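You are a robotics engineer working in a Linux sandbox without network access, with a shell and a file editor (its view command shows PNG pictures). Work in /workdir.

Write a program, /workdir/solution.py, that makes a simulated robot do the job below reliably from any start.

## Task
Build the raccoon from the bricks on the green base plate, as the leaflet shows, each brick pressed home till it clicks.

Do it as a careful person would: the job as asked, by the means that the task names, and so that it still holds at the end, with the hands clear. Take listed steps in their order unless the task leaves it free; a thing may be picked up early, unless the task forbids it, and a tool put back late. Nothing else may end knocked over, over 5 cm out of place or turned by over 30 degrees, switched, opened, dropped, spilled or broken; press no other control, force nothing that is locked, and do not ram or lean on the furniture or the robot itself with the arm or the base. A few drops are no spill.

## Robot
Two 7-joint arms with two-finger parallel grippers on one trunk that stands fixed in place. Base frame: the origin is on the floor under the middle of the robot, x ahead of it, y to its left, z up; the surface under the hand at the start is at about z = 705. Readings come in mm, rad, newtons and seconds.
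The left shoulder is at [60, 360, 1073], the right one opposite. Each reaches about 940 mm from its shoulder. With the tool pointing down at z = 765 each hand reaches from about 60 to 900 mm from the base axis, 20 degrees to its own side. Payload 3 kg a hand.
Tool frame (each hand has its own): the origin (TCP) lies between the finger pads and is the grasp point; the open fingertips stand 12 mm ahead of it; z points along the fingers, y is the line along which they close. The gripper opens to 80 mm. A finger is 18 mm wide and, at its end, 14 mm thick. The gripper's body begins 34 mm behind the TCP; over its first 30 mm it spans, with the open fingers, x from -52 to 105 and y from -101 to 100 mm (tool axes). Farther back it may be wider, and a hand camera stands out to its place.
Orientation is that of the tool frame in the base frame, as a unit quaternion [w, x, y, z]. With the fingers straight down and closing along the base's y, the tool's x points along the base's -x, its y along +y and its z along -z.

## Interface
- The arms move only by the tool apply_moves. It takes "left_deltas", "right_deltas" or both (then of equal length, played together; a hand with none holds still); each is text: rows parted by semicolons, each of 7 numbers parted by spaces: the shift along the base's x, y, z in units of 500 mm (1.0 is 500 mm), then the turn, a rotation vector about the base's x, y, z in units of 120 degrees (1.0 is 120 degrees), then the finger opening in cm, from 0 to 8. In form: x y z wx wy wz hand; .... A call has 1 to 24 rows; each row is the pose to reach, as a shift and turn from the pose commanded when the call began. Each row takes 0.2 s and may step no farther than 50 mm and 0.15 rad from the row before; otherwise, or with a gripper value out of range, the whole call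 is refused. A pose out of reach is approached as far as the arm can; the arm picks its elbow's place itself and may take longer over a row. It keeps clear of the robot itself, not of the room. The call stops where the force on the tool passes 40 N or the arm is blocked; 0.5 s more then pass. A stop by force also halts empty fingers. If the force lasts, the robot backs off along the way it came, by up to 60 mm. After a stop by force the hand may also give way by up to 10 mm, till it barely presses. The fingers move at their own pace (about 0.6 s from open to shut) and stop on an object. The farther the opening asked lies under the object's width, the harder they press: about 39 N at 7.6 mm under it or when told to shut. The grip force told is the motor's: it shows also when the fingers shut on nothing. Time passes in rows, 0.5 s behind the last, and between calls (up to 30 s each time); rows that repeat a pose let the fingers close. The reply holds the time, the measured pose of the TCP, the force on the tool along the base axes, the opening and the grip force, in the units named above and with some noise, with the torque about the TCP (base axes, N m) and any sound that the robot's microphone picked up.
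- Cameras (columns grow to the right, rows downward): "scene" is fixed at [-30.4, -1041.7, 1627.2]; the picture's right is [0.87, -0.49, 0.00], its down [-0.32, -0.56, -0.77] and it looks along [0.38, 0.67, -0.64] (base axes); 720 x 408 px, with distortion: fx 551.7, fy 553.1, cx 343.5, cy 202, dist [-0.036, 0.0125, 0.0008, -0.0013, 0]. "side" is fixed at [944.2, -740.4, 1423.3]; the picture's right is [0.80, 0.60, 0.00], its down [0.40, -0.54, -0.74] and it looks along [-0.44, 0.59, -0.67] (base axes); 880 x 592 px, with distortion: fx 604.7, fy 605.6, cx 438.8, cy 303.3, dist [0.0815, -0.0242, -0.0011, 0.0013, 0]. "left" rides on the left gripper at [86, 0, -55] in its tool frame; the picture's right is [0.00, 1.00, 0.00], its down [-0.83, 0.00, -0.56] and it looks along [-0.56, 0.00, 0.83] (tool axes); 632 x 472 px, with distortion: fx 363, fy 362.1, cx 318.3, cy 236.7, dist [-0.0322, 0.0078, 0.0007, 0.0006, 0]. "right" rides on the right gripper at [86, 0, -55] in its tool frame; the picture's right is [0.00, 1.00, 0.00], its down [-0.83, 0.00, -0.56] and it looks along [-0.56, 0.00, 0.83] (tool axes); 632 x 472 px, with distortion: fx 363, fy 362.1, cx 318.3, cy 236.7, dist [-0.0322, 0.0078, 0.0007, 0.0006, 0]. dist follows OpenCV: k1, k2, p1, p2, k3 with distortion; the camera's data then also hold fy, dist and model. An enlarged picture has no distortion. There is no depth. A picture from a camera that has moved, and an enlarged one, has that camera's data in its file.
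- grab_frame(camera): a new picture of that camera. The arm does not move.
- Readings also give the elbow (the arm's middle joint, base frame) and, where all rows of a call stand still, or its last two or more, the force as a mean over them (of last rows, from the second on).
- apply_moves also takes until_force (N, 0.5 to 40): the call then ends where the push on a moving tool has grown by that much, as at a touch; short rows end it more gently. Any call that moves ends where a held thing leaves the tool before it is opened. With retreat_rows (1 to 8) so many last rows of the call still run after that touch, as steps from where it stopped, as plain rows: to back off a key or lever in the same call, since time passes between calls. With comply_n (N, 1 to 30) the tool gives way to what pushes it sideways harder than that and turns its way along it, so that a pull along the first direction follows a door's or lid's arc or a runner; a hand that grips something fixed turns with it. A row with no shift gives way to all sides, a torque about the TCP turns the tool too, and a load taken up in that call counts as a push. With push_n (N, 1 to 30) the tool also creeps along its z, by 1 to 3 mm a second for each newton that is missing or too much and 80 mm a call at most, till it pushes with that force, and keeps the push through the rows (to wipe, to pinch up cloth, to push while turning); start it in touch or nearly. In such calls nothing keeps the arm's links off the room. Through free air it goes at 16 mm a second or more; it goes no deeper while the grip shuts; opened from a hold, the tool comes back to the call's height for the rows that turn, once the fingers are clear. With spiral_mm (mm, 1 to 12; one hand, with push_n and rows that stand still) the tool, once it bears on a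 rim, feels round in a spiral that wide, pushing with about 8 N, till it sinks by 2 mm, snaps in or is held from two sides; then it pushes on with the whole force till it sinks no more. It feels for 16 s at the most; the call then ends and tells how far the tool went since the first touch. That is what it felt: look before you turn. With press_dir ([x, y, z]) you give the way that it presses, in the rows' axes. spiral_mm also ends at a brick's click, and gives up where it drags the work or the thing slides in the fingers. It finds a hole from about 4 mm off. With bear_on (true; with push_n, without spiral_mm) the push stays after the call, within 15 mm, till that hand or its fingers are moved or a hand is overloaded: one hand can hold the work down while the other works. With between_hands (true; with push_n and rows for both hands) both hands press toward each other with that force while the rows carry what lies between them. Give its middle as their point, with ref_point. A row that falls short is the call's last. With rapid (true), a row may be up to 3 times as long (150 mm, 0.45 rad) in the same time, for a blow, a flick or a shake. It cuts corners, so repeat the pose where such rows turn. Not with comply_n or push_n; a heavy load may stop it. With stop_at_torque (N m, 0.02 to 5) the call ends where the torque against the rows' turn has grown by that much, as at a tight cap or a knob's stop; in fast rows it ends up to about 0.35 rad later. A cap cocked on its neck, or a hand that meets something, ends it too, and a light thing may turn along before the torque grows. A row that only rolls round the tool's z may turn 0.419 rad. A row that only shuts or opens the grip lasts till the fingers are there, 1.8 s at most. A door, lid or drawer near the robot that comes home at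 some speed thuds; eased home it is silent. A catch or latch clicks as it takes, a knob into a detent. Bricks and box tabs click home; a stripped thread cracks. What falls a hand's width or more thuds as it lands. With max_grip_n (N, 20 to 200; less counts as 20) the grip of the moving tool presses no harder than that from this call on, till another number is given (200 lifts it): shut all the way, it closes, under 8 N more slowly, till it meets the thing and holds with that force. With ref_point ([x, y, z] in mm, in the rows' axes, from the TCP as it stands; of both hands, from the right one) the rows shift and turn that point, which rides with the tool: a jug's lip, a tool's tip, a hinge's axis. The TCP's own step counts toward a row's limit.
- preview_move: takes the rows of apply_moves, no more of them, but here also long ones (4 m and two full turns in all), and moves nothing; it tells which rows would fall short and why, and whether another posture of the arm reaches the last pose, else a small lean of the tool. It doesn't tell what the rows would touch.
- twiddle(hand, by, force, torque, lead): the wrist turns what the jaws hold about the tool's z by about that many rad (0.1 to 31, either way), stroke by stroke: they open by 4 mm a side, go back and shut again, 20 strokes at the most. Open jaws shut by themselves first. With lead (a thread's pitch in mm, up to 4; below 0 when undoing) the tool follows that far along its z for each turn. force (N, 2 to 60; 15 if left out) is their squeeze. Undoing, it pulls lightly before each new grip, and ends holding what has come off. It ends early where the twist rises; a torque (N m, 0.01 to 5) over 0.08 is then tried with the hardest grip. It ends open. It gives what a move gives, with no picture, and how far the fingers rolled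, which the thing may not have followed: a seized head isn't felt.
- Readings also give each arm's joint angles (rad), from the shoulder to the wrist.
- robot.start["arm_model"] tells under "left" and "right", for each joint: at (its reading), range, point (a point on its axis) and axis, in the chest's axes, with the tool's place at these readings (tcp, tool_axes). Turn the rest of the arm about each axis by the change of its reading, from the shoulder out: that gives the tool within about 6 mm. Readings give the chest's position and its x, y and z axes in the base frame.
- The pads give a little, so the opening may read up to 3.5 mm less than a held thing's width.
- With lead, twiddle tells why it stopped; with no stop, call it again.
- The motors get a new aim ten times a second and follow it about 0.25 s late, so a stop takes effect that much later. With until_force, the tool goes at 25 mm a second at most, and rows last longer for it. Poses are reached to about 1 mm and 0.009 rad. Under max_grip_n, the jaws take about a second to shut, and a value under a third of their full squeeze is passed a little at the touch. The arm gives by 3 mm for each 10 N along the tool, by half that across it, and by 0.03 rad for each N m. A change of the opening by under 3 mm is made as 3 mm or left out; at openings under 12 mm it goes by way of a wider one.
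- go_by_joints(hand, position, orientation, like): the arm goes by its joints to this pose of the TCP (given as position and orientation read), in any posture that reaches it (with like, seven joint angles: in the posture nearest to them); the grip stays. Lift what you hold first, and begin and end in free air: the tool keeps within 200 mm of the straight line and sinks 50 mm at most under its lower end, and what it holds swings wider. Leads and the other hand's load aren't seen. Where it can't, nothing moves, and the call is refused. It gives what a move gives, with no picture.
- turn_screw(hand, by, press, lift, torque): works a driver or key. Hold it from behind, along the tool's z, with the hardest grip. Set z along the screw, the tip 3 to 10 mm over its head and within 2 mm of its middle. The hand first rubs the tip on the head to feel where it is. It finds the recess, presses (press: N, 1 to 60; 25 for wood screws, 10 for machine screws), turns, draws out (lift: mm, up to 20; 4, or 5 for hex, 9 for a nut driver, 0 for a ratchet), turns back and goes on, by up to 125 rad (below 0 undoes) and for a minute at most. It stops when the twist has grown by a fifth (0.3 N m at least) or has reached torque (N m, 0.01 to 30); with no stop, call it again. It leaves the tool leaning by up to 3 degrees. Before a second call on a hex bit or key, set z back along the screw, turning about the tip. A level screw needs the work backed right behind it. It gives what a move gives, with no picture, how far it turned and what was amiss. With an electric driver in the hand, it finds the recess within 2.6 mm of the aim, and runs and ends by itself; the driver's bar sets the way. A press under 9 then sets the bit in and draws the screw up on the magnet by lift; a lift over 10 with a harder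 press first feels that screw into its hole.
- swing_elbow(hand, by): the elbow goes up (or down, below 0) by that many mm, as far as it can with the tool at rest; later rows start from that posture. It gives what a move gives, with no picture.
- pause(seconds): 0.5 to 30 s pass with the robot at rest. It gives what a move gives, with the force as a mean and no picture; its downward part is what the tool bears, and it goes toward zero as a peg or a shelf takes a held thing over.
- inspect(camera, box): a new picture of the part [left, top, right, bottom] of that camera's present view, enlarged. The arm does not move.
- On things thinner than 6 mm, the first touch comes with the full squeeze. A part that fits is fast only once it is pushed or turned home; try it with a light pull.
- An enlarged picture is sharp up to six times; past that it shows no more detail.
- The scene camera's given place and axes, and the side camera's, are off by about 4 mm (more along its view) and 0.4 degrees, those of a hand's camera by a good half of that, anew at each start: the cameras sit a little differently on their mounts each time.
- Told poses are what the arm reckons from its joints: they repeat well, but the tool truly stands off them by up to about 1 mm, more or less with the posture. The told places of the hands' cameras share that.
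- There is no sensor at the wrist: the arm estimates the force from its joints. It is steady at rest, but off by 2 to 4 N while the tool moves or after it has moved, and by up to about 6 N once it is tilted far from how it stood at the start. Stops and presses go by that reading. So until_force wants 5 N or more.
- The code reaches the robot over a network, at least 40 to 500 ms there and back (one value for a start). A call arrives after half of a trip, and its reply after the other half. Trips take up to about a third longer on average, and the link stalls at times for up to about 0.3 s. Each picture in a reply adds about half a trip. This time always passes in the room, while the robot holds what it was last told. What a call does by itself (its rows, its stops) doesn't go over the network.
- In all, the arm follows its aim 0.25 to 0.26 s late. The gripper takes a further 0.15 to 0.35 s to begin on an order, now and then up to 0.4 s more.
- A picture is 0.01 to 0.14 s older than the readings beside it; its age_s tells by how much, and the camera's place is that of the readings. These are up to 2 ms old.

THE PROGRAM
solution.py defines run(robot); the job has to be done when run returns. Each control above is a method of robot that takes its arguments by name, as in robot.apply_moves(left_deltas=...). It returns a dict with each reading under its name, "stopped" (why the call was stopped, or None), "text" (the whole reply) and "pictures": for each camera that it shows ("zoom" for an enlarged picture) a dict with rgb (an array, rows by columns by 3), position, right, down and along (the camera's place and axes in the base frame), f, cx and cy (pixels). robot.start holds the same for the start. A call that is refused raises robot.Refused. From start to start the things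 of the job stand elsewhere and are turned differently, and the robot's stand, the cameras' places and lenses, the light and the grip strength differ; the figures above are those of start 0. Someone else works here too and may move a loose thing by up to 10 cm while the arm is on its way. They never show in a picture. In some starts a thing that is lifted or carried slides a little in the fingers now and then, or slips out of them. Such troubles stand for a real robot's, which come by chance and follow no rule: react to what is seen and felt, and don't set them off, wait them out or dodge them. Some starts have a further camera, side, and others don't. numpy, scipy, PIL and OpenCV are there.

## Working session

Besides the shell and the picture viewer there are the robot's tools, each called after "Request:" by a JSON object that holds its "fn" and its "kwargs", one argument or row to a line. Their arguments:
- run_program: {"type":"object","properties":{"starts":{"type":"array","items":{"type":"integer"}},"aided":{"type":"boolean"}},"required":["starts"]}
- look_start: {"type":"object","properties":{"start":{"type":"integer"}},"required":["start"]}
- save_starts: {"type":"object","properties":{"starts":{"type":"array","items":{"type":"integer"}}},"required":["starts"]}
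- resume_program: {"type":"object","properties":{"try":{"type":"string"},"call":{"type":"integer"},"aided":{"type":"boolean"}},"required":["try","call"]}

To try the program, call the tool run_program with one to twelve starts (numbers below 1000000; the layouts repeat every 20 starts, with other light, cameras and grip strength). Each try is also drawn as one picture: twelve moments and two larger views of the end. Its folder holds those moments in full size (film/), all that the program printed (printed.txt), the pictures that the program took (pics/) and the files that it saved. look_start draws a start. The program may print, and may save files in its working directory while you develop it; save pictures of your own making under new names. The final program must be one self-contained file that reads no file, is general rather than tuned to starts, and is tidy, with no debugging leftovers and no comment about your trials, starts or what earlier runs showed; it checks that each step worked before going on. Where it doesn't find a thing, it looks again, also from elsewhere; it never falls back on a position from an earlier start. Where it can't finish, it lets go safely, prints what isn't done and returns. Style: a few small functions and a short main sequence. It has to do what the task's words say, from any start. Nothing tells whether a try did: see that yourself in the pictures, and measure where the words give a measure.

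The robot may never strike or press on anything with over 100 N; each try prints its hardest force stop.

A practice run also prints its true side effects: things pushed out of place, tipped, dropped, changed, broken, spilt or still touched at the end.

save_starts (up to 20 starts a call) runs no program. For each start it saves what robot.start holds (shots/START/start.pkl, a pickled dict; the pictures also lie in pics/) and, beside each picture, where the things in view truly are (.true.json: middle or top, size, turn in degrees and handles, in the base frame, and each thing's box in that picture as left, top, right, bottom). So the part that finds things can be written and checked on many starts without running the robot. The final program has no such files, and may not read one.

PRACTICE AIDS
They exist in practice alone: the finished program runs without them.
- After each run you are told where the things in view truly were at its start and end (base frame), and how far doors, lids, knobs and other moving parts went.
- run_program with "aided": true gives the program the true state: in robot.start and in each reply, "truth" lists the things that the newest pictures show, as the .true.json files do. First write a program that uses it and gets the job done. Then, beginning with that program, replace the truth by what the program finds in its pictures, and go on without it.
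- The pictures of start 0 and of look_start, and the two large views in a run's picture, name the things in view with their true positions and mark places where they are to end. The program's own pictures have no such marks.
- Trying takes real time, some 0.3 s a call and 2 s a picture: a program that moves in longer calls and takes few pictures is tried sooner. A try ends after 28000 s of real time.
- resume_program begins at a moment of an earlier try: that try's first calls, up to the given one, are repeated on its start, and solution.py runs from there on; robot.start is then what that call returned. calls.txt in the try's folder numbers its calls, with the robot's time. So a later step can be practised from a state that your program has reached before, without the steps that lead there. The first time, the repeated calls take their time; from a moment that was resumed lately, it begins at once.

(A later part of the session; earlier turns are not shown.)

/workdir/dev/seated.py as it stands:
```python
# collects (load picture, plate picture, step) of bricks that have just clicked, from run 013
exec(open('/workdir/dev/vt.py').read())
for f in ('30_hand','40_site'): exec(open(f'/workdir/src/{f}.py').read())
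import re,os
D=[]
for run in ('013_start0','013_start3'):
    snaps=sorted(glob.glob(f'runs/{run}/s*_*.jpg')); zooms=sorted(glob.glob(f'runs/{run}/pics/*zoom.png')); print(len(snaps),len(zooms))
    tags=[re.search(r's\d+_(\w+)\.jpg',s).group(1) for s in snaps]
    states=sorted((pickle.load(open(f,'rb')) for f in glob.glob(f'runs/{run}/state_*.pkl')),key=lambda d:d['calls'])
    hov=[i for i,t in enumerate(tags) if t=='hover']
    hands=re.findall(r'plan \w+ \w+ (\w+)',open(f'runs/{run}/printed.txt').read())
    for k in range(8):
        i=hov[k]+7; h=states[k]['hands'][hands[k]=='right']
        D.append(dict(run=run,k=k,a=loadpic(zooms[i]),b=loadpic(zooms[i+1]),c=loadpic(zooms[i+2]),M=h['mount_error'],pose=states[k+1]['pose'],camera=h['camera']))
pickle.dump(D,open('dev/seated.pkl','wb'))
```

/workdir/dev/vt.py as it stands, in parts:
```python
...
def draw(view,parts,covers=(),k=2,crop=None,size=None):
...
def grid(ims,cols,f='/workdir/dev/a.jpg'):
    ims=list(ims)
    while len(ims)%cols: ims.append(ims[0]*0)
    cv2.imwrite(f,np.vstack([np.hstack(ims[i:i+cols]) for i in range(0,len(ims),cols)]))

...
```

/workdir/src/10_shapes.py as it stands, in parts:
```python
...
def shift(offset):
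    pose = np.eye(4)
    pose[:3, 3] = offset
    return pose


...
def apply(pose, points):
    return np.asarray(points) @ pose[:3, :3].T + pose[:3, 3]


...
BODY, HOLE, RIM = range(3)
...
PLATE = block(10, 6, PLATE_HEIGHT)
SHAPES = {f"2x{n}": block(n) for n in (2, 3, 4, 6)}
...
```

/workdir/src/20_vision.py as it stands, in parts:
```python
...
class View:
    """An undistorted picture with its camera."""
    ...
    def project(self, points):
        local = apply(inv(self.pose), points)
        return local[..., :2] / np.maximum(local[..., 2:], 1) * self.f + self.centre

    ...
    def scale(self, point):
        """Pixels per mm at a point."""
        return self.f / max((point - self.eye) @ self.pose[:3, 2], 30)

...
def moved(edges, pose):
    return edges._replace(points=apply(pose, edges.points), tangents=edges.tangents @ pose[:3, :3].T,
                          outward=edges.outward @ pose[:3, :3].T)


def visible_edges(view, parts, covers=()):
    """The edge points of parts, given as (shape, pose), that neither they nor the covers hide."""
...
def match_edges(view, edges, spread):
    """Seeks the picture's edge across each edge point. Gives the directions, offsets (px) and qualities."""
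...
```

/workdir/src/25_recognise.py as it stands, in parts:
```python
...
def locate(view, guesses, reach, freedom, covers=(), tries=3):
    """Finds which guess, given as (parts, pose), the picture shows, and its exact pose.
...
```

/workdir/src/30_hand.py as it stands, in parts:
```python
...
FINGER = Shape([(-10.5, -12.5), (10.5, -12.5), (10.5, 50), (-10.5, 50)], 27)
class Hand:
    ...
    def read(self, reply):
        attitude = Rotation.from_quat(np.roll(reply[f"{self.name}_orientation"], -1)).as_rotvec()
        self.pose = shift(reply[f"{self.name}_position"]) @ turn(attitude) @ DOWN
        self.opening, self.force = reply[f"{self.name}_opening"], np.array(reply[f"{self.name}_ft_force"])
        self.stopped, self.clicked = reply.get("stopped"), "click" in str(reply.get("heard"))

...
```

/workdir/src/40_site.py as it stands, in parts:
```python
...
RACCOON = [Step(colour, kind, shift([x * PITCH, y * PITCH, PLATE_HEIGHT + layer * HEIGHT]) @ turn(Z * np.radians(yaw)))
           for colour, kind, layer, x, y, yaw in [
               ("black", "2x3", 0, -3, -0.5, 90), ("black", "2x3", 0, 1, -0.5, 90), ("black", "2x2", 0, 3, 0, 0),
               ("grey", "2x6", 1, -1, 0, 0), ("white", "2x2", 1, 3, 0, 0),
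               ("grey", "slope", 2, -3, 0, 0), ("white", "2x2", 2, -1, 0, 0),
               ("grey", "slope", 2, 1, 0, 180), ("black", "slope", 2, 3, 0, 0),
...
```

View /workdir/dev/leaf.png

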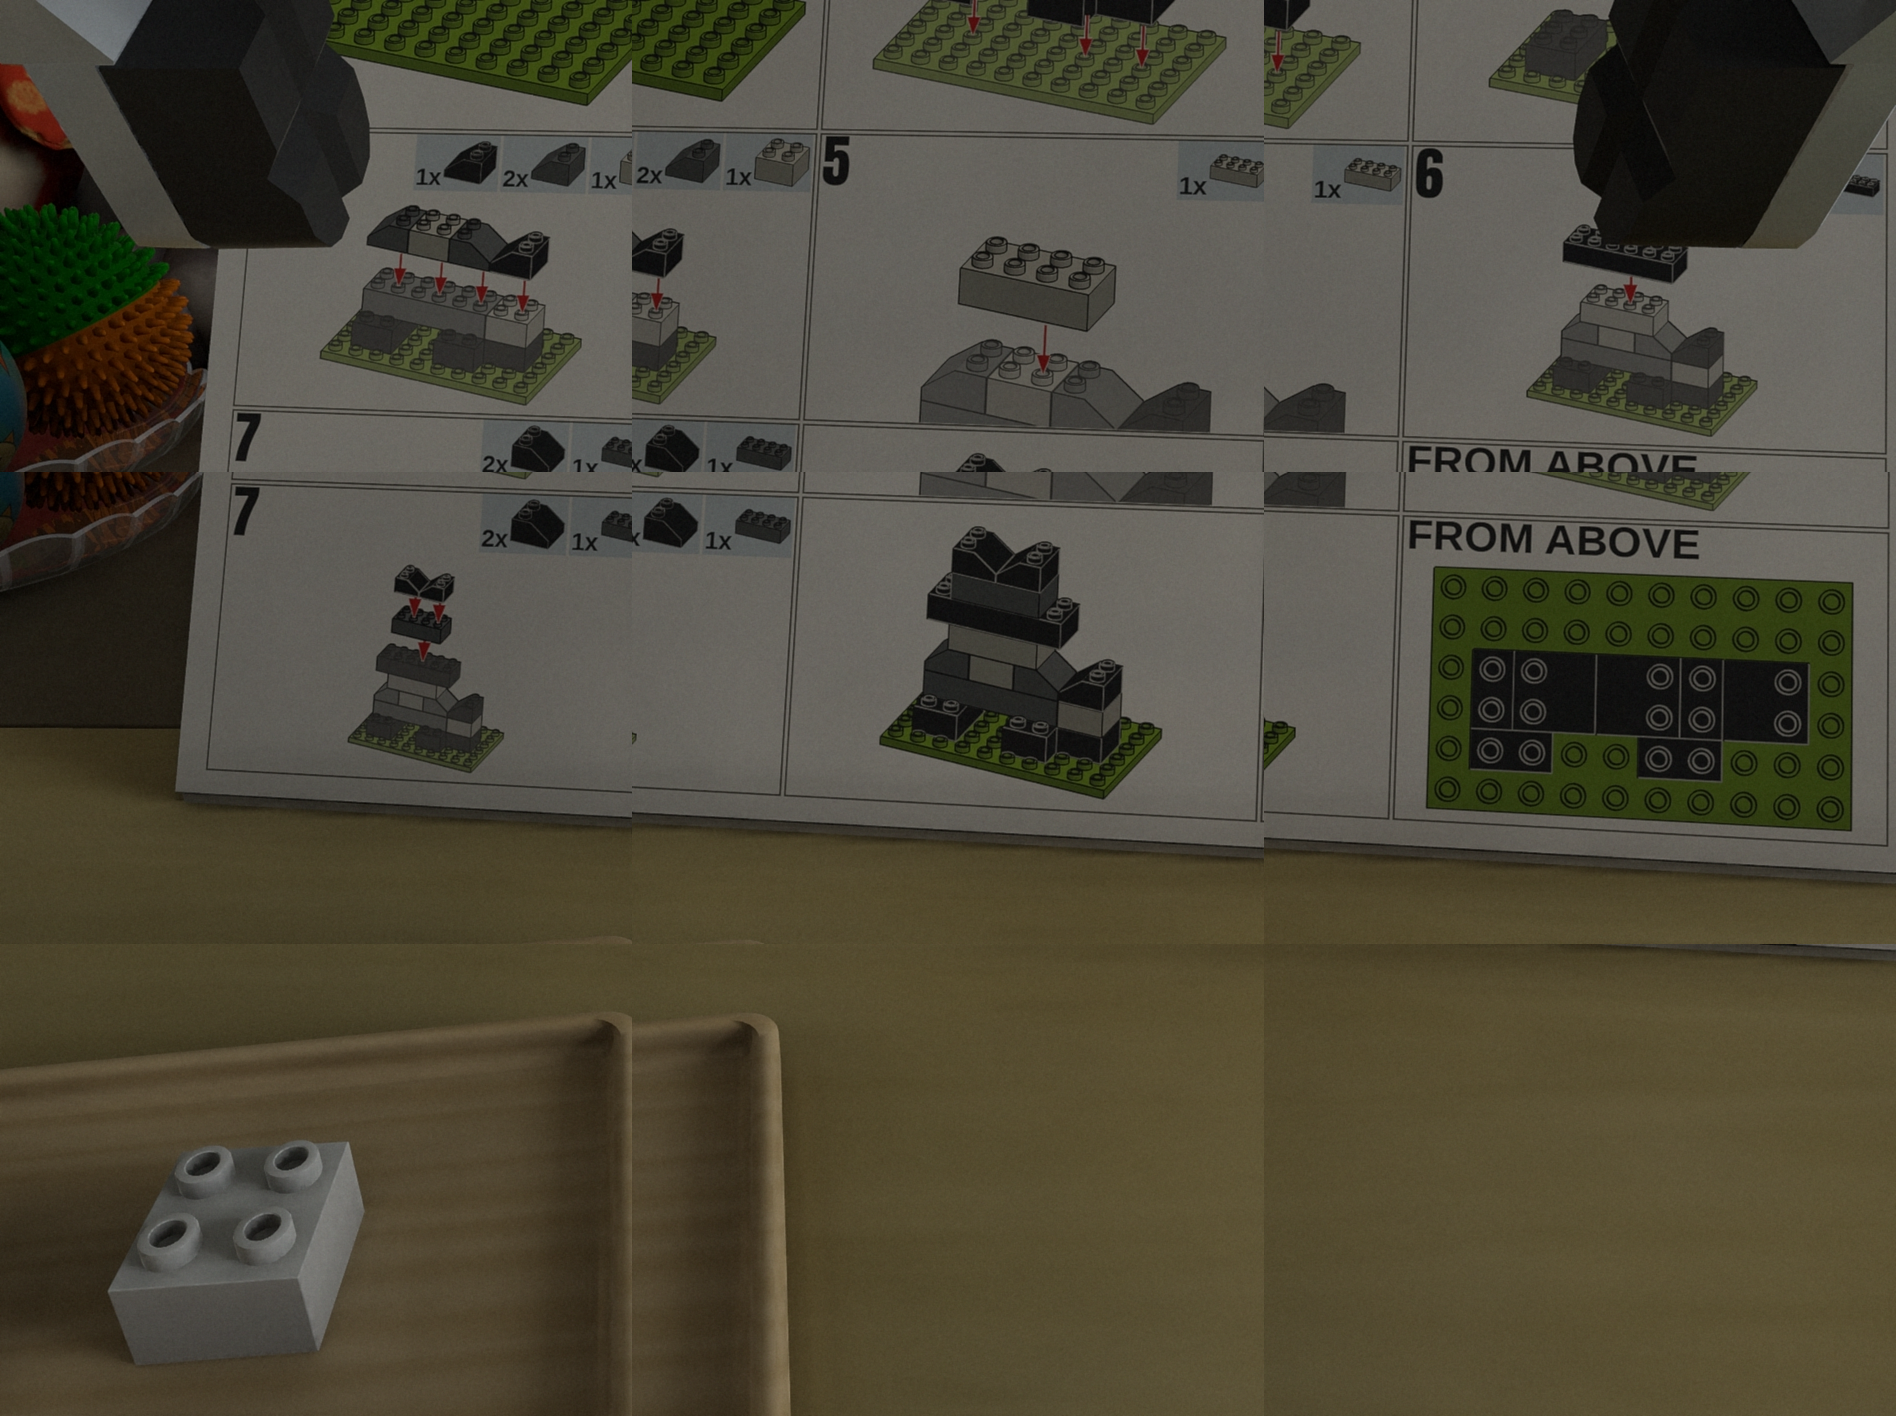

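```bash
cd /workdir && time python3 dev/t10.py; grep -v '^\s*$' runs/013_start0/printed.txt | tail -70 | cut -c1-220
```

```text
013_start0 black 2x3 -1.0 q 0.93 0.85 [-0.23 -0.02  0.45 -0.17 -0.13  0.07] [-0.06  0.07 -0.1 ]
013_start0 black 2x3 1.0 q 0.87 0.80 [ 0.16 -0.15 -0.2   0.26  0.06 -0.2 ] [0.03 0.04 0.02]
013_start0 black 2x2 -1.0 q 0.87 0.80 [-0.17  0.11  0.39 -0.12  0.02 -0.03] [-0.02  0.04 -0.04]
013_start0 grey 2x6 -1.0 q 0.83 0.83 [ 0.02 -0.08 -0.1   0.07 -0.37  0.05] [ 0.03 -0.03  0.03]
013_start0 white 2x2 1.0 q 0.93 0.70 [ 0.33  0.01 -0.29  0.12  0.    0.1 ] [ 0.09  0.   -0.01]
013_start0 grey slope -1.0 q 0.92 0.86 [ 1.57 -0.06 -2.37  0.08  0.43 -0.09] [0.24 0.04 0.04]
013_start0 white 2x2 -1.0 q 0.89 0.76 [ 0.7  -0.08 -0.4  -0.06  0.08  0.03] [ 0.18 -0.03  0.02]
013_start0 grey slope 1.0 q 0.86 0.75 [ 0.25 -0.05 -0.4  -0.04  0.36 -0.  ] [ 0.1  -0.    0.01]
013_start3 black 2x3 1.0 q 0.91 0.75 [ 0.25 -0.1   0.04  0.29  0.16 -0.07] [ 0.01  0.02 -0.21]
013_start3 black 2x3 -1.0 q 0.93 0.81 [ 0.27 -0.09 -0.29 -0.12  0.32  0.03] [ 0.01  0.01 -0.02]
013_start3 black 2x2 -1.0 q 0.87 0.80 [ 0.52  0.04 -0.01 -0.04 -0.13 -0.02] [ 0.11  0.07 -0.02]
013_start3 grey 2x6 -1.0 q 0.84 0.85 [ 0.2   0.07 -0.38  0.11 -0.16 -0.02] [ 0.07 -0.01  0.03]
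013_start3 white 2x2 -1.0 q 0.78 0.76 [ 0.55 -0.18 -0.37  0.16  0.08  0.09] [ 0.17 -0.02  0.02]
013_start3 grey slope -1.0 q 0.93 0.91 [ 1.31 -0.02 -1.24  0.02  0.48 -0.02] [0.25 0.05 0.06]
013_start3 white 2x2 -1.0 q 0.87 0.73 [ 0.31 -0.02 -0.02  0.07 -0.23  0.14] [ 0.17 -0.08 -0.03]
013_start3 grey slope 1.0 q 0.87 0.81 [ 0.44  0.16 -0.7   0.17  0.04 -0.11] [0.12 0.05 0.  ]
[170.7]   press F [-0.4  0.2  9.4] click True
[170.7]   SEATED black 2x2 True [-0.36 -0.13  0.2   0.29 -0.   -0.1 ] held [  0.28   0.54 -20.04]
[174.5]   VERIFY q 0.78 [-0.62 -0.25 -0.3  -0.27  0.52  0.21]
[174.5] plan grey 2x6 right cost 0.1 [-0.   0.  20.5] wrist [ 51.73 -44.72]
[177.9] hover q 0.85 [ 0.57  0.84  0.01 -0.02  0.01 -0.  ] z 711.5
[191.9]   touch F [-0.6  0.5  9.2] click False
[191.9]   PROBE grey 2x6 0 [ 0.02 -0.03  3.34 -0.09  0.41  0.1 ] F [-0.6  0.5  9.2] held [ -0.82   0.74 -20.62]
[193.3]   press F [-2.3 -0.6 16.4] click False
[194.2]   press F [-2.5 -0.6 17.1] click False
[195.0]   press F [-3.5 -1.  20.4] click False
[195.8]   press F [-2.1 -0.3 18.6] click True
[195.8]   SEATED grey 2x6 True [-0.12 -0.01 -0.01 -0.12  0.34  0.07] held [ -0.77   0.5  -20.65]
[199.7]   VERIFY q 0.86 [-0.29 -0.04 -0.46 -0.2   0.24  0.03]
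[203.6] plan white 2x2 left cost 1.1 [ 0.   0.  20.5] wrist [-30.72 -59.56]
[207.0] hover q 0.91 [-1.49  0.32  0.84 -0.06  0.01  0.05] z 710.7
[221.8]   touch F [-2.4  0.7  8.6] click False
[221.8] load q 0.74 moved [ 0.11  0.01 -0.04  0.02 -0.06  0.05]
[221.8]   PROBE white 2x2 0 [ 0.07  0.15  3.03  0.22 -0.07  0.08] F [-2.4  0.7  8.6] held [ -0.48   0.42 -20.33]
[223.2]   press F [-1.7  0.6 10.3] click False
[224.0]   press F [-1.  -0.4  8.3] click False
[224.9]   press F [-2.   0.2 10.1] click True
[224.9] load q 0.74 moved [ 0.22  0.01 -0.11  0.05 -0.01  0.05]
[224.9]   SEATED white 2x2 True [ 0.46  0.17 -0.12  0.33 -0.09  0.13] held [ -0.46   0.47 -20.18]
[228.6]   VERIFY q 0.89 [ 0.08  0.03 -0.23  0.01  0.14 -0.17]
[234.0] plan grey slope right cost 1.7 [ 3.   0.  20.5] wrist [130.08 -45.24]
[239.0] hover q 0.87 [-0.79  0.11  1.43  0.01  0.02 -0.15] z 711.3
[254.2]   touch F [-0.8 -2.2  9.1] click False
[254.2]   PROBE grey slope 0 [-0.38  0.66  3.45 -0.19  0.04 -0.14] F [-0.8 -2.2  9.1] held [  1.58   0.84 -21.07]
[255.7]   press F [-2.6 -3.  13.8] click False
[256.6]   press F [-3.1 -3.7 16.6] click False
[257.4]   press F [-4.3 -4.4 21.5] click False
[258.2]   press F [-4.4 -2.6 23.3] click False
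[259.1]   press F [-6.1 -3.1 28.2] click False
[259.9]   press F [-8.3 -3.6 31.7] click False
[260.6]   move #241 right goal [ 544.35 -184.28  760.24] miss [ 2.08 -0.32  9.62  0.02  0.04 -0.1 ] F [-1.  -0.1  0.8] op 30.7 {} ['heard: click', 'stops so far: 1, the hardest at 40 N', 'stopped in row 1 (right hand): t
[260.6]   press F [-1.  -0.1  0.8] click True
[260.6] load q 0.86 moved [ 0.54  0.05  1.15  0.14 -0.88  0.03]
[260.6]   SEATED grey slope True [-1.   -0.17 -0.71  0.02 -0.77 -0.11] held [  0.55   0.55 -19.81]
[264.3]   VERIFY q 0.79 [-0.79 -0.07 -1.    0.03  0.3   0.34]
[264.3] plan white 2x2 right cost 1.6 [-0.  -0.  20.5] wrist [ 10.25 -45.13]
[267.9] hover q 0.86 [-1.87  1.06  0.98  0.04 -0.01  0.05] z 711.6
[282.3]   touch F [-3.  -0.7 10. ] click False
[282.3]   PROBE white 2x2 0 [-0.61 -0.12  2.62  0.13  0.14  0.03] F [-3.  -0.7 10. ] held [ -0.28   0.41 -19.25]
[283.8]   press F [-3.5 -2.1 11.3] click False
[284.6]   press F [-3.1 -2.2 11. ] click True
[284.6]   SEATED white 2x2 True [-0.59 -0.1   0.06  0.16  0.15  0.01] held [ -0.75   0.64 -19.3 ]
[288.3]   VERIFY q 0.82 [-0.03 -0.07  0.19 -0.1   0.49  0.03]
[288.3] plan grey slope right cost 0.1 [ 3.   0.  20.5] wrist [-10.48 -45.35]
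[292.3] hover q 0.88 [ 0.3   1.19  0.97  0.04 -0.03 -0.01] z 711.7
[307.0]   touch F [-2.8 -2.4  9.2] click False
[307.0]   PROBE grey slope 0 [ 0.34  0.11  2.53 -0.11  0.09 -0.03] F [-2.8 -2.4  9.2] held [ -3.85   0.48 -20.12]
[308.5]   press F [-3.3 -1.8  9. ] click False
[309.4]   press F [-3.2 -2.  12.1] click True
[309.4]   SEATED grey slope True [ 0.6   0.1  -0.25 -0.04  0.03 -0.08] held [ -3.27   0.45 -20.31]
[312.9]   VERIFY q 0.82 [ 1.06  0.18 -0.83  0.55 -1.48  0.54]
[312.9] plan black slope right cost 0.1 [ 3.   0.  20.5] wrist [-64.63 -45.03]
[316.4] hover q 0.93 [-0.89 -0.62  0.82 -0.08  0.13  0.07] z 710.6
[329.9]   touch F [-3.2 -2.2 11.9] click False
[329.9]   PROBE black slope 0 [ 0.06  0.24  3.29  0.05  0.   -0.01] F [-3.2 -2.2 11.9] held [  2.49   0.83 -19.93]
[331.3]   press F [-4.9 -3.3 18.1] click False
[332.2]   press F [-5.7 -3.5 21. ] click False
[333.0]   press F [-7.1 -4.  26.6] click False
[333.8]   press F [-7.5 -4.4 29.2] click False
[334.7]   press F [-8.6 -4.4 34.6] click False
[335.7]   move #320 right goal [ 453.44 -218.72  760.49] miss [ 1.07 -0.57 13.49 -0.22 -0.1   0.  ] F [ 1.4 -0.6  3.6] op 30.7 {} ['stops so far: 2, the hardest at 40 N', 'stopped in row 1 (right hand): the force on the 
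[335.7]   press F [ 1.4 -0.6  3.6] click False
[335.7]   SEATED black slope False [-0.77  0.62  3.43  0.13 -0.04 -0.02] held [  2.47   0.71 -19.84]
[339.8]   VERIFY q 0.65 [ 0.16 -0.21  1.36 -0.61 -2.82  0.11]
Not done: no click
[339.8] END todo 5 calls 326 real 508 cpu 39
real	0m2.879s
user	0m2.370s
sys	0m0.571s
```

```bash
cd /workdir && cat > dev/t12.py <<'E'
exec(open('/workdir/dev/vt.py').read())
for f in ('30_hand','40_site'): exec(open(f'/workdir/src/{f}.py').read())
D=pickle.load(open('dev/seated.pkl','rb'))
ims=[]
for j in map(int,sys.argv[1:]):
    d=D[j]
    k=d['k']; st=RACCOON[k]; S=SHAPES[st.kind]; built=[(PLATE,np.eye(4))]+[(SHAPES[s.kind],s.pose) for s in RACCOON[:k]]
    vb=View(d['b'],d['M']); va=View(d['a'],d['M']); va.pose=vb.pose; va.eye=vb.eye
    H=vb.pose@inv(d['camera']); fing=[(FINGER,H@shift(Y*s*29)) for s in (1,-1)]
    f=locate(vb,[(built,d['pose'])],4,[5,5,5,.02,.02,.05],fing+[(S,d['pose']@st.pose)]); P=f.pose
    Q=P@st.pose; sc=va.scale(Q[:3,3]); print(j,st.kind,'scale',sc,'eye',apply(inv(Q),va.eye))
    e=visible_edges(va,[(S,Q)],fing); ac,off,q=match_edges(va,e,.5*sc); loc=moved(e,inv(Q))
    out=va.project(e.points+e.outward*.1)-va.project(e.points)
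    keys={}
    for i in np.where(loc.groups==BODY)[0]: keys.setdefault(tuple(np.round(loc.outward[i],1)+0),[]).append(i)
    for kk,I in keys.items():
        a=ac[I]*np.sign(ac[I]@[1,.7])[:,None]
        print('  ',kk,len(I),'dir',a[0],'off %.2f'%(np.median((ac[I]*off[I,None]*a).sum(1))/sc),'q %.2f'%q[I].mean())
    for s in S.studs:
      for G in (HOLE,RIM):
        I=(loc.groups==G)&(norm(loc.points[:,:2]-s[:2],axis=1)<6)&(q>.4)
        if I.sum()<5: continue
        A=np.c_[ac[I],(ac[I]*out[I]).sum(1)*10/sc]; x=np.linalg.lstsq(A,off[I]/sc,rcond=None)[0]; print('   stud',s,G,I.sum(),x)
    ims.append(draw(va,[(S,Q)],fing,k=2,crop=30,size=(800,800)))
grid(ims,2)
E
python3 dev/t12.py 13 15 6 12
```

```text
13 slope scale 3.3538583999550746 eye [88.16  1.04 74.89]
   (np.float64(1.0), np.float64(-1.0), np.float64(0.0)) 6 dir [ 0.98 -0.19] off 0.03 q 0.98
   (np.float64(0.0), np.float64(-1.0), np.float64(1.0)) 5 dir [0.99 0.17] off -0.07 q 0.96
   (np.float64(1.0), np.float64(1.0), np.float64(0.0)) 6 dir [0.99 0.16] off -0.09 q 0.97
   (np.float64(0.0), np.float64(1.0), np.float64(1.0)) 1 dir [ 0.99 -0.15] off -0.03 q 0.99
   (np.float64(1.0), np.float64(0.0), np.float64(-1.0)) 11 dir [0. 1.] off -0.17 q 0.92
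   (np.float64(1.0), np.float64(0.0), np.float64(1.0)) 11 dir [0. 1.] off 0.20 q 0.89
   (np.float64(-0.6), np.float64(0.0), np.float64(1.8)) 5 dir [0. 1.] off 0.30 q 0.82
   stud [ 8.  -8.  19.2] 1 12 [-0.23 -0.31 -0.02]
   stud [ 8.  -8.  19.2] 2 11 [-0.01 -0.23 -0.06]
   stud [ 8.   8.  19.2] 1 12 [ 0.12 -0.33 -0.03]
   stud [ 8.   8.  19.2] 2 11 [ 0.04 -0.26 -0.05]
15 slope scale 3.3043629898008224 eye [-82.32  -1.01  78.93]
   (np.float64(-1.0), np.float64(-1.0), np.float64(0.0)) 2 dir [0.98 0.17] off 0.15 q 0.95
   (np.float64(-0.6), np.float64(-1.0), np.float64(0.8)) 3 dir [1. 0.] off 0.05 q 0.99
   (np.float64(-1.0), np.float64(1.0), np.float64(0.0)) 2 dir [ 0.98 -0.21] off 0.24 q 0.89
   (np.float64(0.0), np.float64(1.0), np.float64(1.0)) 5 dir [0.99 0.15] off 0.59 q 0.55
   (np.float64(-0.6), np.float64(1.0), np.float64(0.8)) 7 dir [ 1.   -0.02] off 0.20 q 0.87
   (np.float64(-1.0), np.float64(0.0), np.float64(-1.0)) 11 dir [0.01 1.  ] off -0.43 q 0.67
   (np.float64(1.0), np.float64(0.0), np.float64(1.0)) 5 dir [0.01 1.  ] off -0.12 q 0.92
   (np.float64(-0.6), np.float64(0.0), np.float64(1.8)) 11 dir [0.01 1.  ] off -0.29 q 0.80
   (np.float64(-1.6), np.float64(0.0), np.float64(0.8)) 11 dir [0.01 1.  ] off -0.11 q 0.89
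   stud [ 8.  -8.  19.2] 1 11 [ 0.12 -0.17  0.2 ]
   stud [ 8.  -8.  19.2] 2 11 [ 0.35 -0.36 -0.07]
   stud [ 8.   8.  19.2] 1 12 [-0.06 -0.27  0.07]
   stud [ 8.   8.  19.2] 2 11 [ 0.09 -0.42 -0.14]
6 2x2 scale 3.367012032604344 eye [81.52 -0.29 70.85]
   (np.float64(1.0), np.float64(-1.0), np.float64(0.0)) 6 dir [ 0.98 -0.19] off -0.05 q 0.99
   (np.float64(0.0), np.float64(-1.0), np.float64(1.0)) 2 dir [0.99 0.17] off 0.03 q 1.00
   (np.float64(1.0), np.float64(1.0), np.float64(0.0)) 6 dir [0.98 0.2 ] off -0.09 q 0.98
   (np.float64(0.0), np.float64(1.0), np.float64(1.0)) 11 dir [ 0.99 -0.17] off -0.16 q 0.78
   (np.float64(1.0), np.float64(0.0), np.float64(-1.0)) 11 dir [-0.  1.] off -0.07 q 0.99
   (np.float64(1.0), np.float64(0.0), np.float64(1.0)) 11 dir [-0.  1.] off 0.53 q 0.57
   (np.float64(-1.0), np.float64(0.0), np.float64(1.0)) 5 dir [-0.  1.] off 0.23 q 0.71
   stud [-8.  -8.  19.2] 1 12 [-0.24  0.   -0.1 ]
   stud [-8.  -8.  19.2] 2 11 [-0.03  0.04 -0.02]
   stud [-8.   8.  19.2] 1 12 [ 0.01  0.12 -0.03]
   stud [-8.   8.  19.2] 2 11 [ 0.04 -0.01  0.03]
   stud [ 8.  -8.  19.2] 1 11 [-0.39 -0.09 -0.16]
   stud [ 8.  -8.  19.2] 2 10 [-0.01 -0.09 -0.  ]
   stud [ 8.   8.  19.2] 1 10 [-0.3  -0.07 -0.13]
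   stud [ 8.   8.  19.2] 2 11 [ 0.17  0.01 -0.  ]
12 2x2 scale 4.738802611918269 eye [90.12  1.67 80.14]
   (np.float64(1.0), np.float64(-1.0), np.float64(0.0)) 6 dir [ 0.98 -0.19] off -0.20 q 0.92
   (np.float64(0.0), np.float64(-1.0), np.float64(1.0)) 11 dir [0.99 0.15] off -0.07 q 0.72
   (np.float64(1.0), np.float64(1.0), np.float64(0.0)) 6 dir [0.99 0.15] off -0.27 q 0.85
   (np.float64(0.0), np.float64(1.0), np.float64(1.0)) 2 dir [ 0.99 -0.13] off -0.39 q 0.74
   (np.float64(1.0), np.float64(0.0), np.float64(-1.0)) 11 dir [0.01 1.  ] off -0.18 q 0.93
   (np.float64(1.0), np.float64(0.0), np.float64(1.0)) 11 dir [0.01 1.  ] off 0.51 q 0.57
   (np.float64(-1.0), np.float64(0.0), np.float64(1.0)) 5 dir [0.01 1.  ] off 0.22 q 0.90
   stud [-8.  -8.  19.2] 1 12 [-0.3   0.1   0.01]
   stud [-8.  -8.  19.2] 2 10 [-0.18 -0.02 -0.01]
   stud [-8.   8.  19.2] 1 12 [-0.17  0.08  0.01]
   stud [-8.   8.  19.2] 2 9 [-0.16 -0.09  0.05]
   stud [ 8.  -8.  19.2] 1 10 [-0.59 -0.02 -0.07]
   stud [ 8.  -8.  19.2] 2 12 [-0.27 -0.    0.03]
   stud [ 8.   8.  19.2] 1 12 [-0.4  -0.09 -0.08]
   stud [ 8.   8.  19.2] 2 12 [-0.16 -0.02 -0.04]
```

View /workdir/dev/a.jpg

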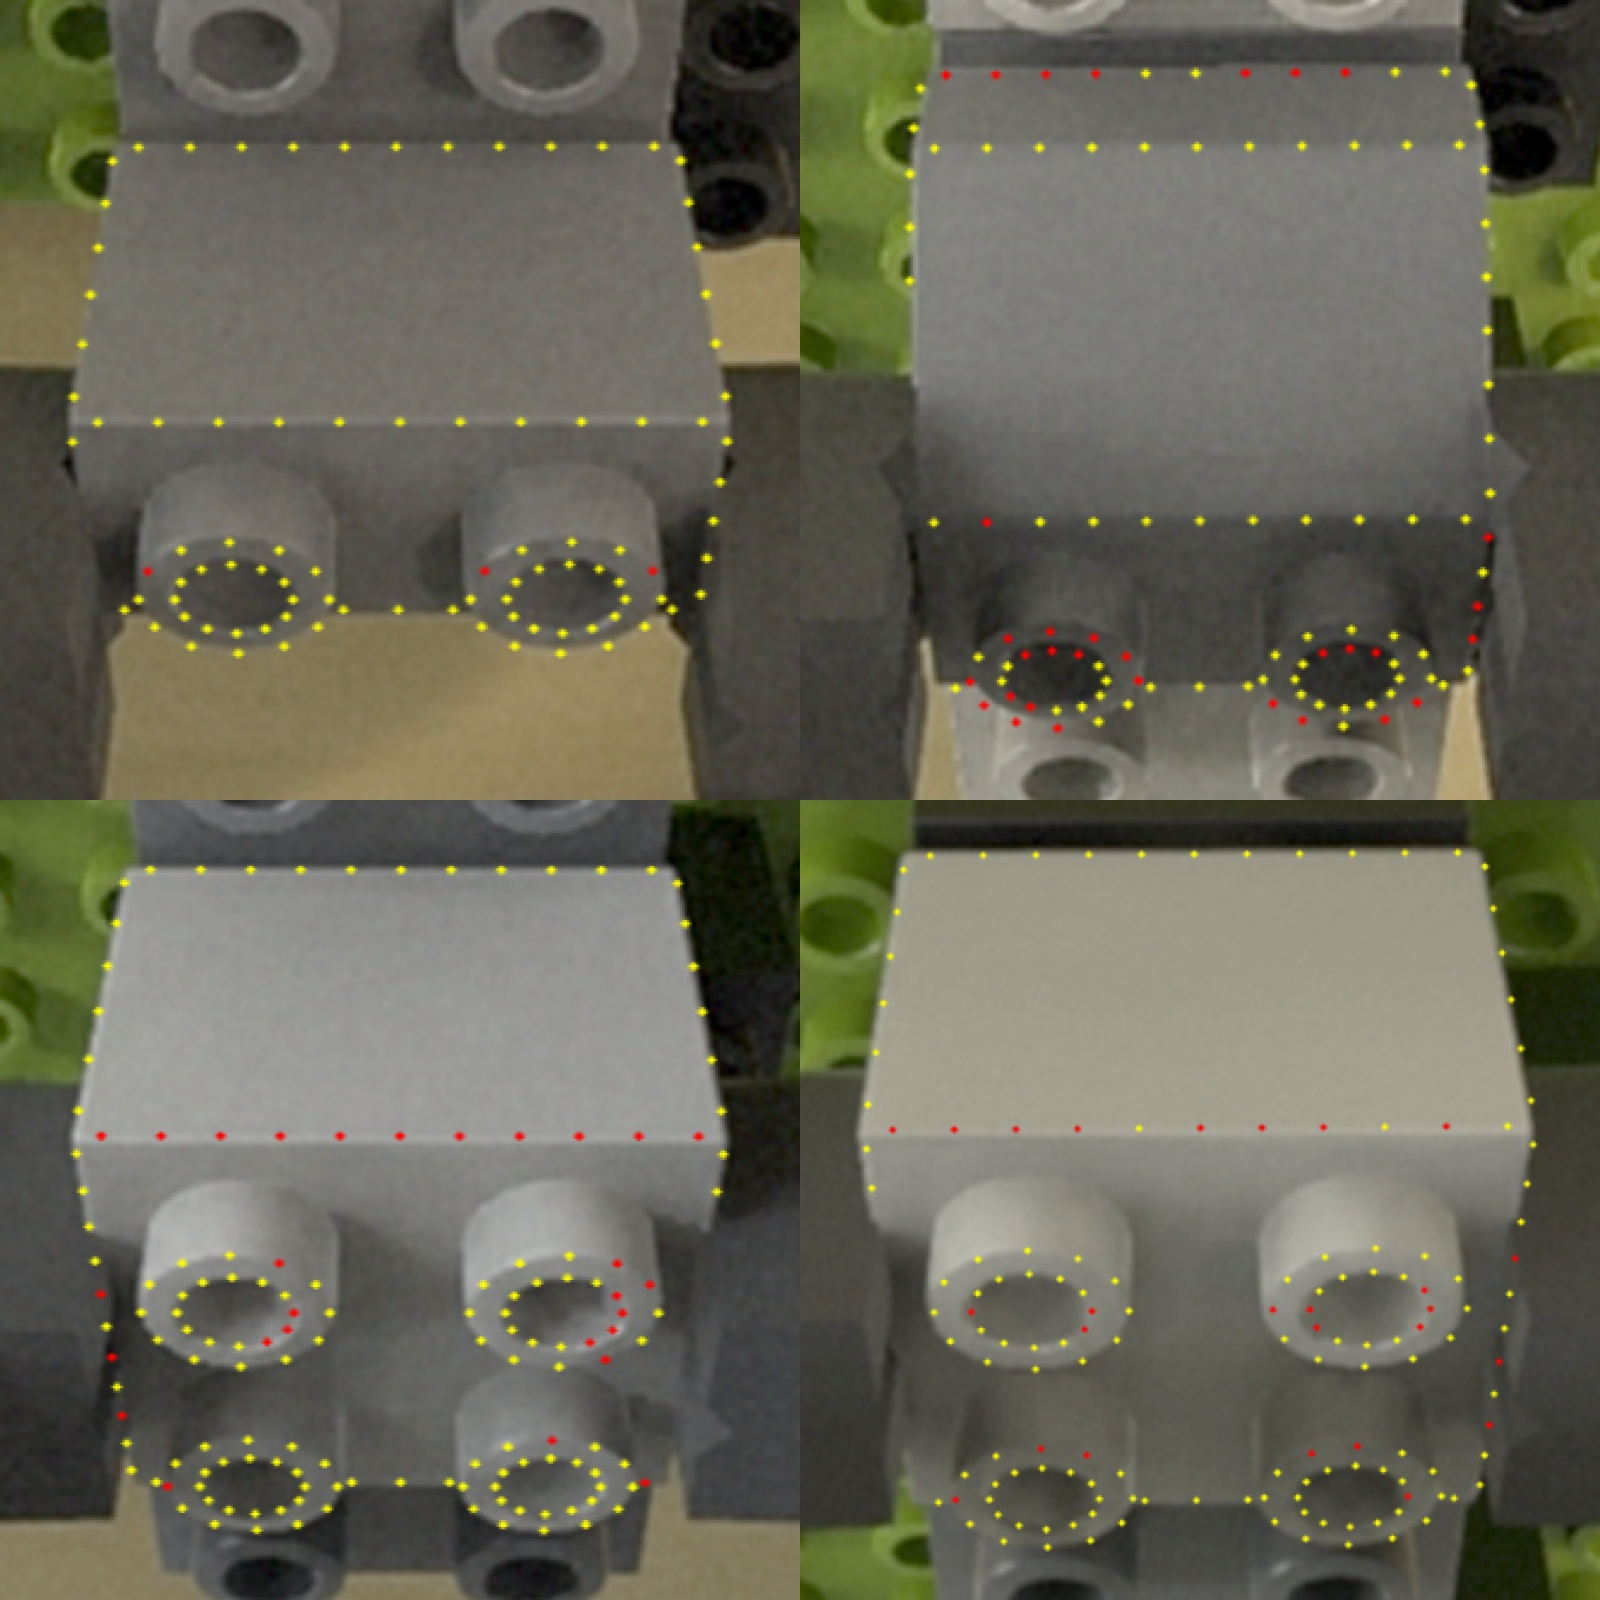

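```bash
cd /workdir && python3 - <<'E'
import pickle
D=pickle.load(open('dev/seated.pkl','rb'))
for d in D: print(d['run'],d['k'],[(round(d[c]['f']),d[c]['rgb'].shape[:2]) for c in 'abc'])
E
sed -n 95,112p runs/013_start0/calls.txt | cut -c1-200
```

```text
013_start0 0 [(438, (472, 632)), (732, (472, 632)), (431, (472, 632))]
013_start0 1 [(358, (472, 632)), (758, (472, 632)), (352, (472, 632))]
013_start0 2 [(487, (472, 632)), (867, (472, 632)), (475, (472, 632))]
013_start0 3 [(373, (472, 632)), (507, (472, 632)), (360, (472, 632))]
013_start0 4 [(352, (472, 632)), (915, (472, 632)), (352, (472, 632))]
013_start0 5 [(358, (472, 632)), (1056, (472, 632)), (352, (472, 632))]
013_start0 6 [(352, (472, 632)), (858, (472, 632)), (352, (472, 632))]
013_start0 7 [(362, (472, 632)), (851, (472, 632)), (359, (472, 632))]
013_start3 0 [(469, (472, 632)), (802, (472, 632)), (465, (472, 632))]
013_start3 1 [(352, (472, 632)), (774, (472, 632)), (352, (472, 632))]
013_start3 2 [(510, (472, 632)), (912, (472, 632)), (499, (472, 632))]
013_start3 3 [(390, (472, 632)), (518, (472, 632)), (381, (472, 632))]
013_start3 4 [(555, (472, 632)), (965, (472, 632)), (558, (472, 632))]
013_start3 5 [(376, (472, 632)), (1114, (472, 632)), (367, (472, 632))]
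013_start3 6 [(361, (472, 632)), (959, (472, 632)), (355, (472, 632))]
013_start3 7 [(369, (472, 632)), (924, (472, 632)), (370, (472, 632))]
95 107.1 s apply_moves
96 108.2 s apply_moves
97 110.0 s apply_moves
98 110.2 s inspect
99 110.4 s inspect
100 111.5 s apply_moves
101 112.3 s apply_moves
102 113.2 s apply_moves
103 113.3 s inspect
104 113.6 s inspect
105 114.6 s apply_moves
106 115.8 s apply_moves
107 116.9 s apply_moves
108 117.0 s inspect
109 121.9 s apply_moves
110 122.0 s preview_move
111 125.5 s apply_moves
112 125.6 s inspect
```

```bash
cd /workdir && sed -i 's/i=hov\[k\]+7/i=hov[k]+8/' dev/seated.py && python3 dev/seated.py && python3 dev/t10.py fit && python3 dev/t12.py 13 15 6 12 | sed 's/np.float64//g'
```

```text
149 150
121 122
013_start0 black 2x3 -1.0 q 0.87 0.89 [-0.01 -0.03  0.4  -0.18 -0.01  0.1 ] [ 0.    0.13 -0.06]
013_start0 black 2x3 1.0 q 0.81 0.87 [ 0.18  0.1  -0.04  0.03 -0.06 -0.23] [ 0.03  0.06 -0.01]
013_start0 black 2x2 -1.0 q 0.85 0.89 [ 0.39  0.18  0.19 -0.16 -0.01  0.01] [ 0.06  0.04 -0.01]
013_start0 grey 2x6 -1.0 q 0.81 0.87 [ 0.12  0.   -0.01  0.11 -0.34  0.07] [0.04 0.   0.01]
013_start0 white 2x2 1.0 q 0.87 0.74 [ 0.51  0.1  -0.15  0.18 -0.09  0.  ] [0.1  0.03 0.01]
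013_start0 grey slope -1.0 q 0.81 0.86 [ 0.97  0.18 -0.69 -0.04  0.76 -0.04] [0.22 0.06 0.09]
013_start0 white 2x2 -1.0 q 0.82 0.83 [ 0.59  0.11  0.06 -0.12 -0.15  0.02] [0.13 0.03 0.03]
013_start0 grey slope 1.0 q 0.79 0.78 [ 0.6   0.11 -0.25 -0.01  0.01 -0.06] [0.1  0.05 0.04]
013_start3 black 2x3 1.0 q 0.89 0.82 [ 0.25  0.03  0.1   0.24  0.06 -0.15] [ 0.05  0.11 -0.02]
013_start3 black 2x3 -1.0 q 0.78 0.91 [ 0.08 -0.05  0.18 -0.11  0.03 -0.04] [-0.05  0.07 -0.03]
013_start3 black 2x2 -1.0 q 0.84 0.91 [ 0.42  0.13  0.2  -0.01 -0.2   0.02] [ 0.09  0.07 -0.02]
013_start3 grey 2x6 -1.0 q 0.82 0.88 [ 0.19  0.06 -0.03  0.06 -0.24 -0.04] [0.06 0.   0.01]
013_start3 white 2x2 -1.0 q 0.78 0.86 [ 0.3   0.03 -0.07 -0.01 -0.04 -0.05] [ 0.07 -0.02 -0.  ]
013_start3 grey slope -1.0 q 0.82 0.85 [ 0.76  0.07 -0.61  0.03  0.73 -0.06] [0.25 0.09 0.1 ]
013_start3 white 2x2 -1.0 q 0.80 0.88 [ 0.14  0.21  0.54  0.08 -0.39  0.12] [ 0.07 -0.   -0.02]
013_start3 grey slope 1.0 q 0.82 0.84 [ 0.61  0.27 -0.42  0.11  0.33  0.01] [0.14 0.07 0.02]
{'b_foot': 0.094, 'b_top': 0.217, 'b_side': -0.016, 'b_holez': 0.106, 'b_rimz': 0.048, 'b_hole': 0.014, 'b_rim': 0.004, 'p_foot': -0.012, 'p_side': -0.003, 'p_holez': -0.014, 'p_rimz': -0.066, 'p_hole': -0.0, 'p_rim': 0.019, 'ridge': -0.011, 'lip': 0.275, 'layer': -0.035, 'du': -0.44, 'dv': -0.585} 0.08211328661936992
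13 slope scale 9.893306616583375 eye [88.45  1.05 75.07]
   ((1.0), (-1.0), (0.0)) 6 dir [ 0.98 -0.19] off 0.14 q 0.96
   ((0.0), (-1.0), (1.0)) 5 dir [0.99 0.17] off 0.26 q 0.90
   ((1.0), (1.0), (0.0)) 6 dir [0.99 0.16] off 0.05 q 0.99
   ((0.0), (1.0), (1.0)) 1 dir [ 0.99 -0.15] off -0.05 q 0.99
   ((1.0), (0.0), (-1.0)) 11 dir [0. 1.] off -0.25 q 0.76
   ((1.0), (0.0), (1.0)) 11 dir [0. 1.] off 0.08 q 0.85
   ((-0.6), (0.0), (1.8)) 5 dir [0. 1.] off 0.72 q 0.34
   stud [ 8.  -8.  19.2] 1 12 [0.13 0.16 0.02]
   stud [ 8.  -8.  19.2] 2 11 [0.03 0.13 0.08]
   stud [ 8.   8.  19.2] 1 12 [0.06 0.15 0.04]
   stud [ 8.   8.  19.2] 2 11 [0.04 0.07 0.11]
15 slope scale 8.267538476316664 eye [-82.27  -1.02  79.15]
   ((-1.0), (-1.0), (0.0)) 2 dir [0.98 0.17] off 0.27 q 0.87
   ((-0.6), (-1.0), (0.8)) 3 dir [1. 0.] off 0.21 q 0.92
   ((-1.0), (1.0), (0.0)) 2 dir [ 0.98 -0.21] off 0.29 q 0.85
   ((0.0), (1.0), (1.0)) 5 dir [0.99 0.15] off 0.22 q 0.84
   ((-0.6), (1.0), (0.8)) 7 dir [ 1.   -0.02] off 0.35 q 0.78
   ((-1.0), (0.0), (-1.0)) 11 dir [0.01 1.  ] off -0.23 q 0.85
   ((1.0), (0.0), (1.0)) 5 dir [0.01 1.  ] off 0.28 q 0.83
   ((-0.6), (0.0), (1.8)) 11 dir [0.01 1.  ] off 0.22 q 0.83
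   ((-1.6), (0.0), (0.8)) 11 dir [0.01 1.  ] off 0.34 q 0.72
   stud [ 8.  -8.  19.2] 1 12 [0.37 0.07 0.07]
   stud [ 8.  -8.  19.2] 2 12 [ 0.24 -0.16 -0.09]
   stud [ 8.   8.  19.2] 1 12 [0.19 0.11 0.05]
   stud [ 8.   8.  19.2] 2 12 [ 0.17 -0.03  0.02]
6 2x2 scale 8.190650404658594 eye [81.74 -0.4  71.05]
   ((1.0), (-1.0), (0.0)) 6 dir [ 0.98 -0.19] off 0.13 q 0.96
   ((0.0), (-1.0), (1.0)) 2 dir [0.99 0.17] off 0.36 q 0.77
   ((1.0), (1.0), (0.0)) 6 dir [0.98 0.2 ] off 0.16 q 0.94
   ((0.0), (1.0), (1.0)) 11 dir [ 0.99 -0.17] off 0.14 q 0.81
   ((1.0), (0.0), (-1.0)) 11 dir [-0.  1.] off 0.20 q 0.91
   ((1.0), (0.0), (1.0)) 11 dir [-0.  1.] off 0.78 q 0.35
   ((-1.0), (0.0), (1.0)) 5 dir [-0.  1.] off 0.64 q 0.43
   stud [-8.  -8.  19.2] 1 12 [-0.01  0.39 -0.09]
   stud [-8.  -8.  19.2] 2 11 [0.18 0.32 0.11]
   stud [-8.   8.  19.2] 1 10 [ 0.23  0.46 -0.06]
   stud [-8.   8.  19.2] 2 12 [0.2  0.37 0.01]
   stud [ 8.  -8.  19.2] 1 12 [-0.03  0.27 -0.04]
   stud [ 8.  -8.  19.2] 2 12 [ 0.18  0.21 -0.03]
   stud [ 8.   8.  19.2] 1 12 [-0.08  0.34 -0.03]
   stud [ 8.   8.  19.2] 2 10 [0.19 0.27 0.15]
12 2x2 scale 8.233319869272222 eye [90.13  0.9  80.24]
   ((1.0), (-1.0), (0.0)) 6 dir [ 0.98 -0.19] off 0.05 q 0.99
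   ((0.0), (-1.0), (1.0)) 11 dir [0.99 0.15] off -0.05 q 0.84
   ((1.0), (1.0), (0.0)) 6 dir [0.99 0.16] off 0.07 q 0.99
   ((0.0), (1.0), (1.0)) 2 dir [ 0.99 -0.14] off -0.01 q 1.00
   ((1.0), (0.0), (-1.0)) 11 dir [0. 1.] off 0.01 q 1.00
   ((1.0), (0.0), (1.0)) 11 dir [0. 1.] off 0.18 q 0.58
   ((-1.0), (0.0), (1.0)) 5 dir [0.01 1.  ] off 0.27 q 0.85
   stud [-8.  -8.  19.2] 1 12 [0.04 0.2  0.01]
   stud [-8.  -8.  19.2] 2 12 [0.04 0.07 0.02]
   stud [-8.   8.  19.2] 1 12 [0.08 0.18 0.  ]
   stud [-8.   8.  19.2] 2 10 [ 0.09  0.06 -0.04]
   stud [ 8.  -8.  19.2] 1 12 [-0.01  0.13 -0.05]
   stud [ 8.  -8.  19.2] 2 12 [ 0.01  0.15 -0.01]
   stud [ 8.   8.  19.2] 1 12 [ 0.    0.1  -0.03]
   stud [ 8.   8.  19.2] 2 11 [0.05 0.06 0.08]
```

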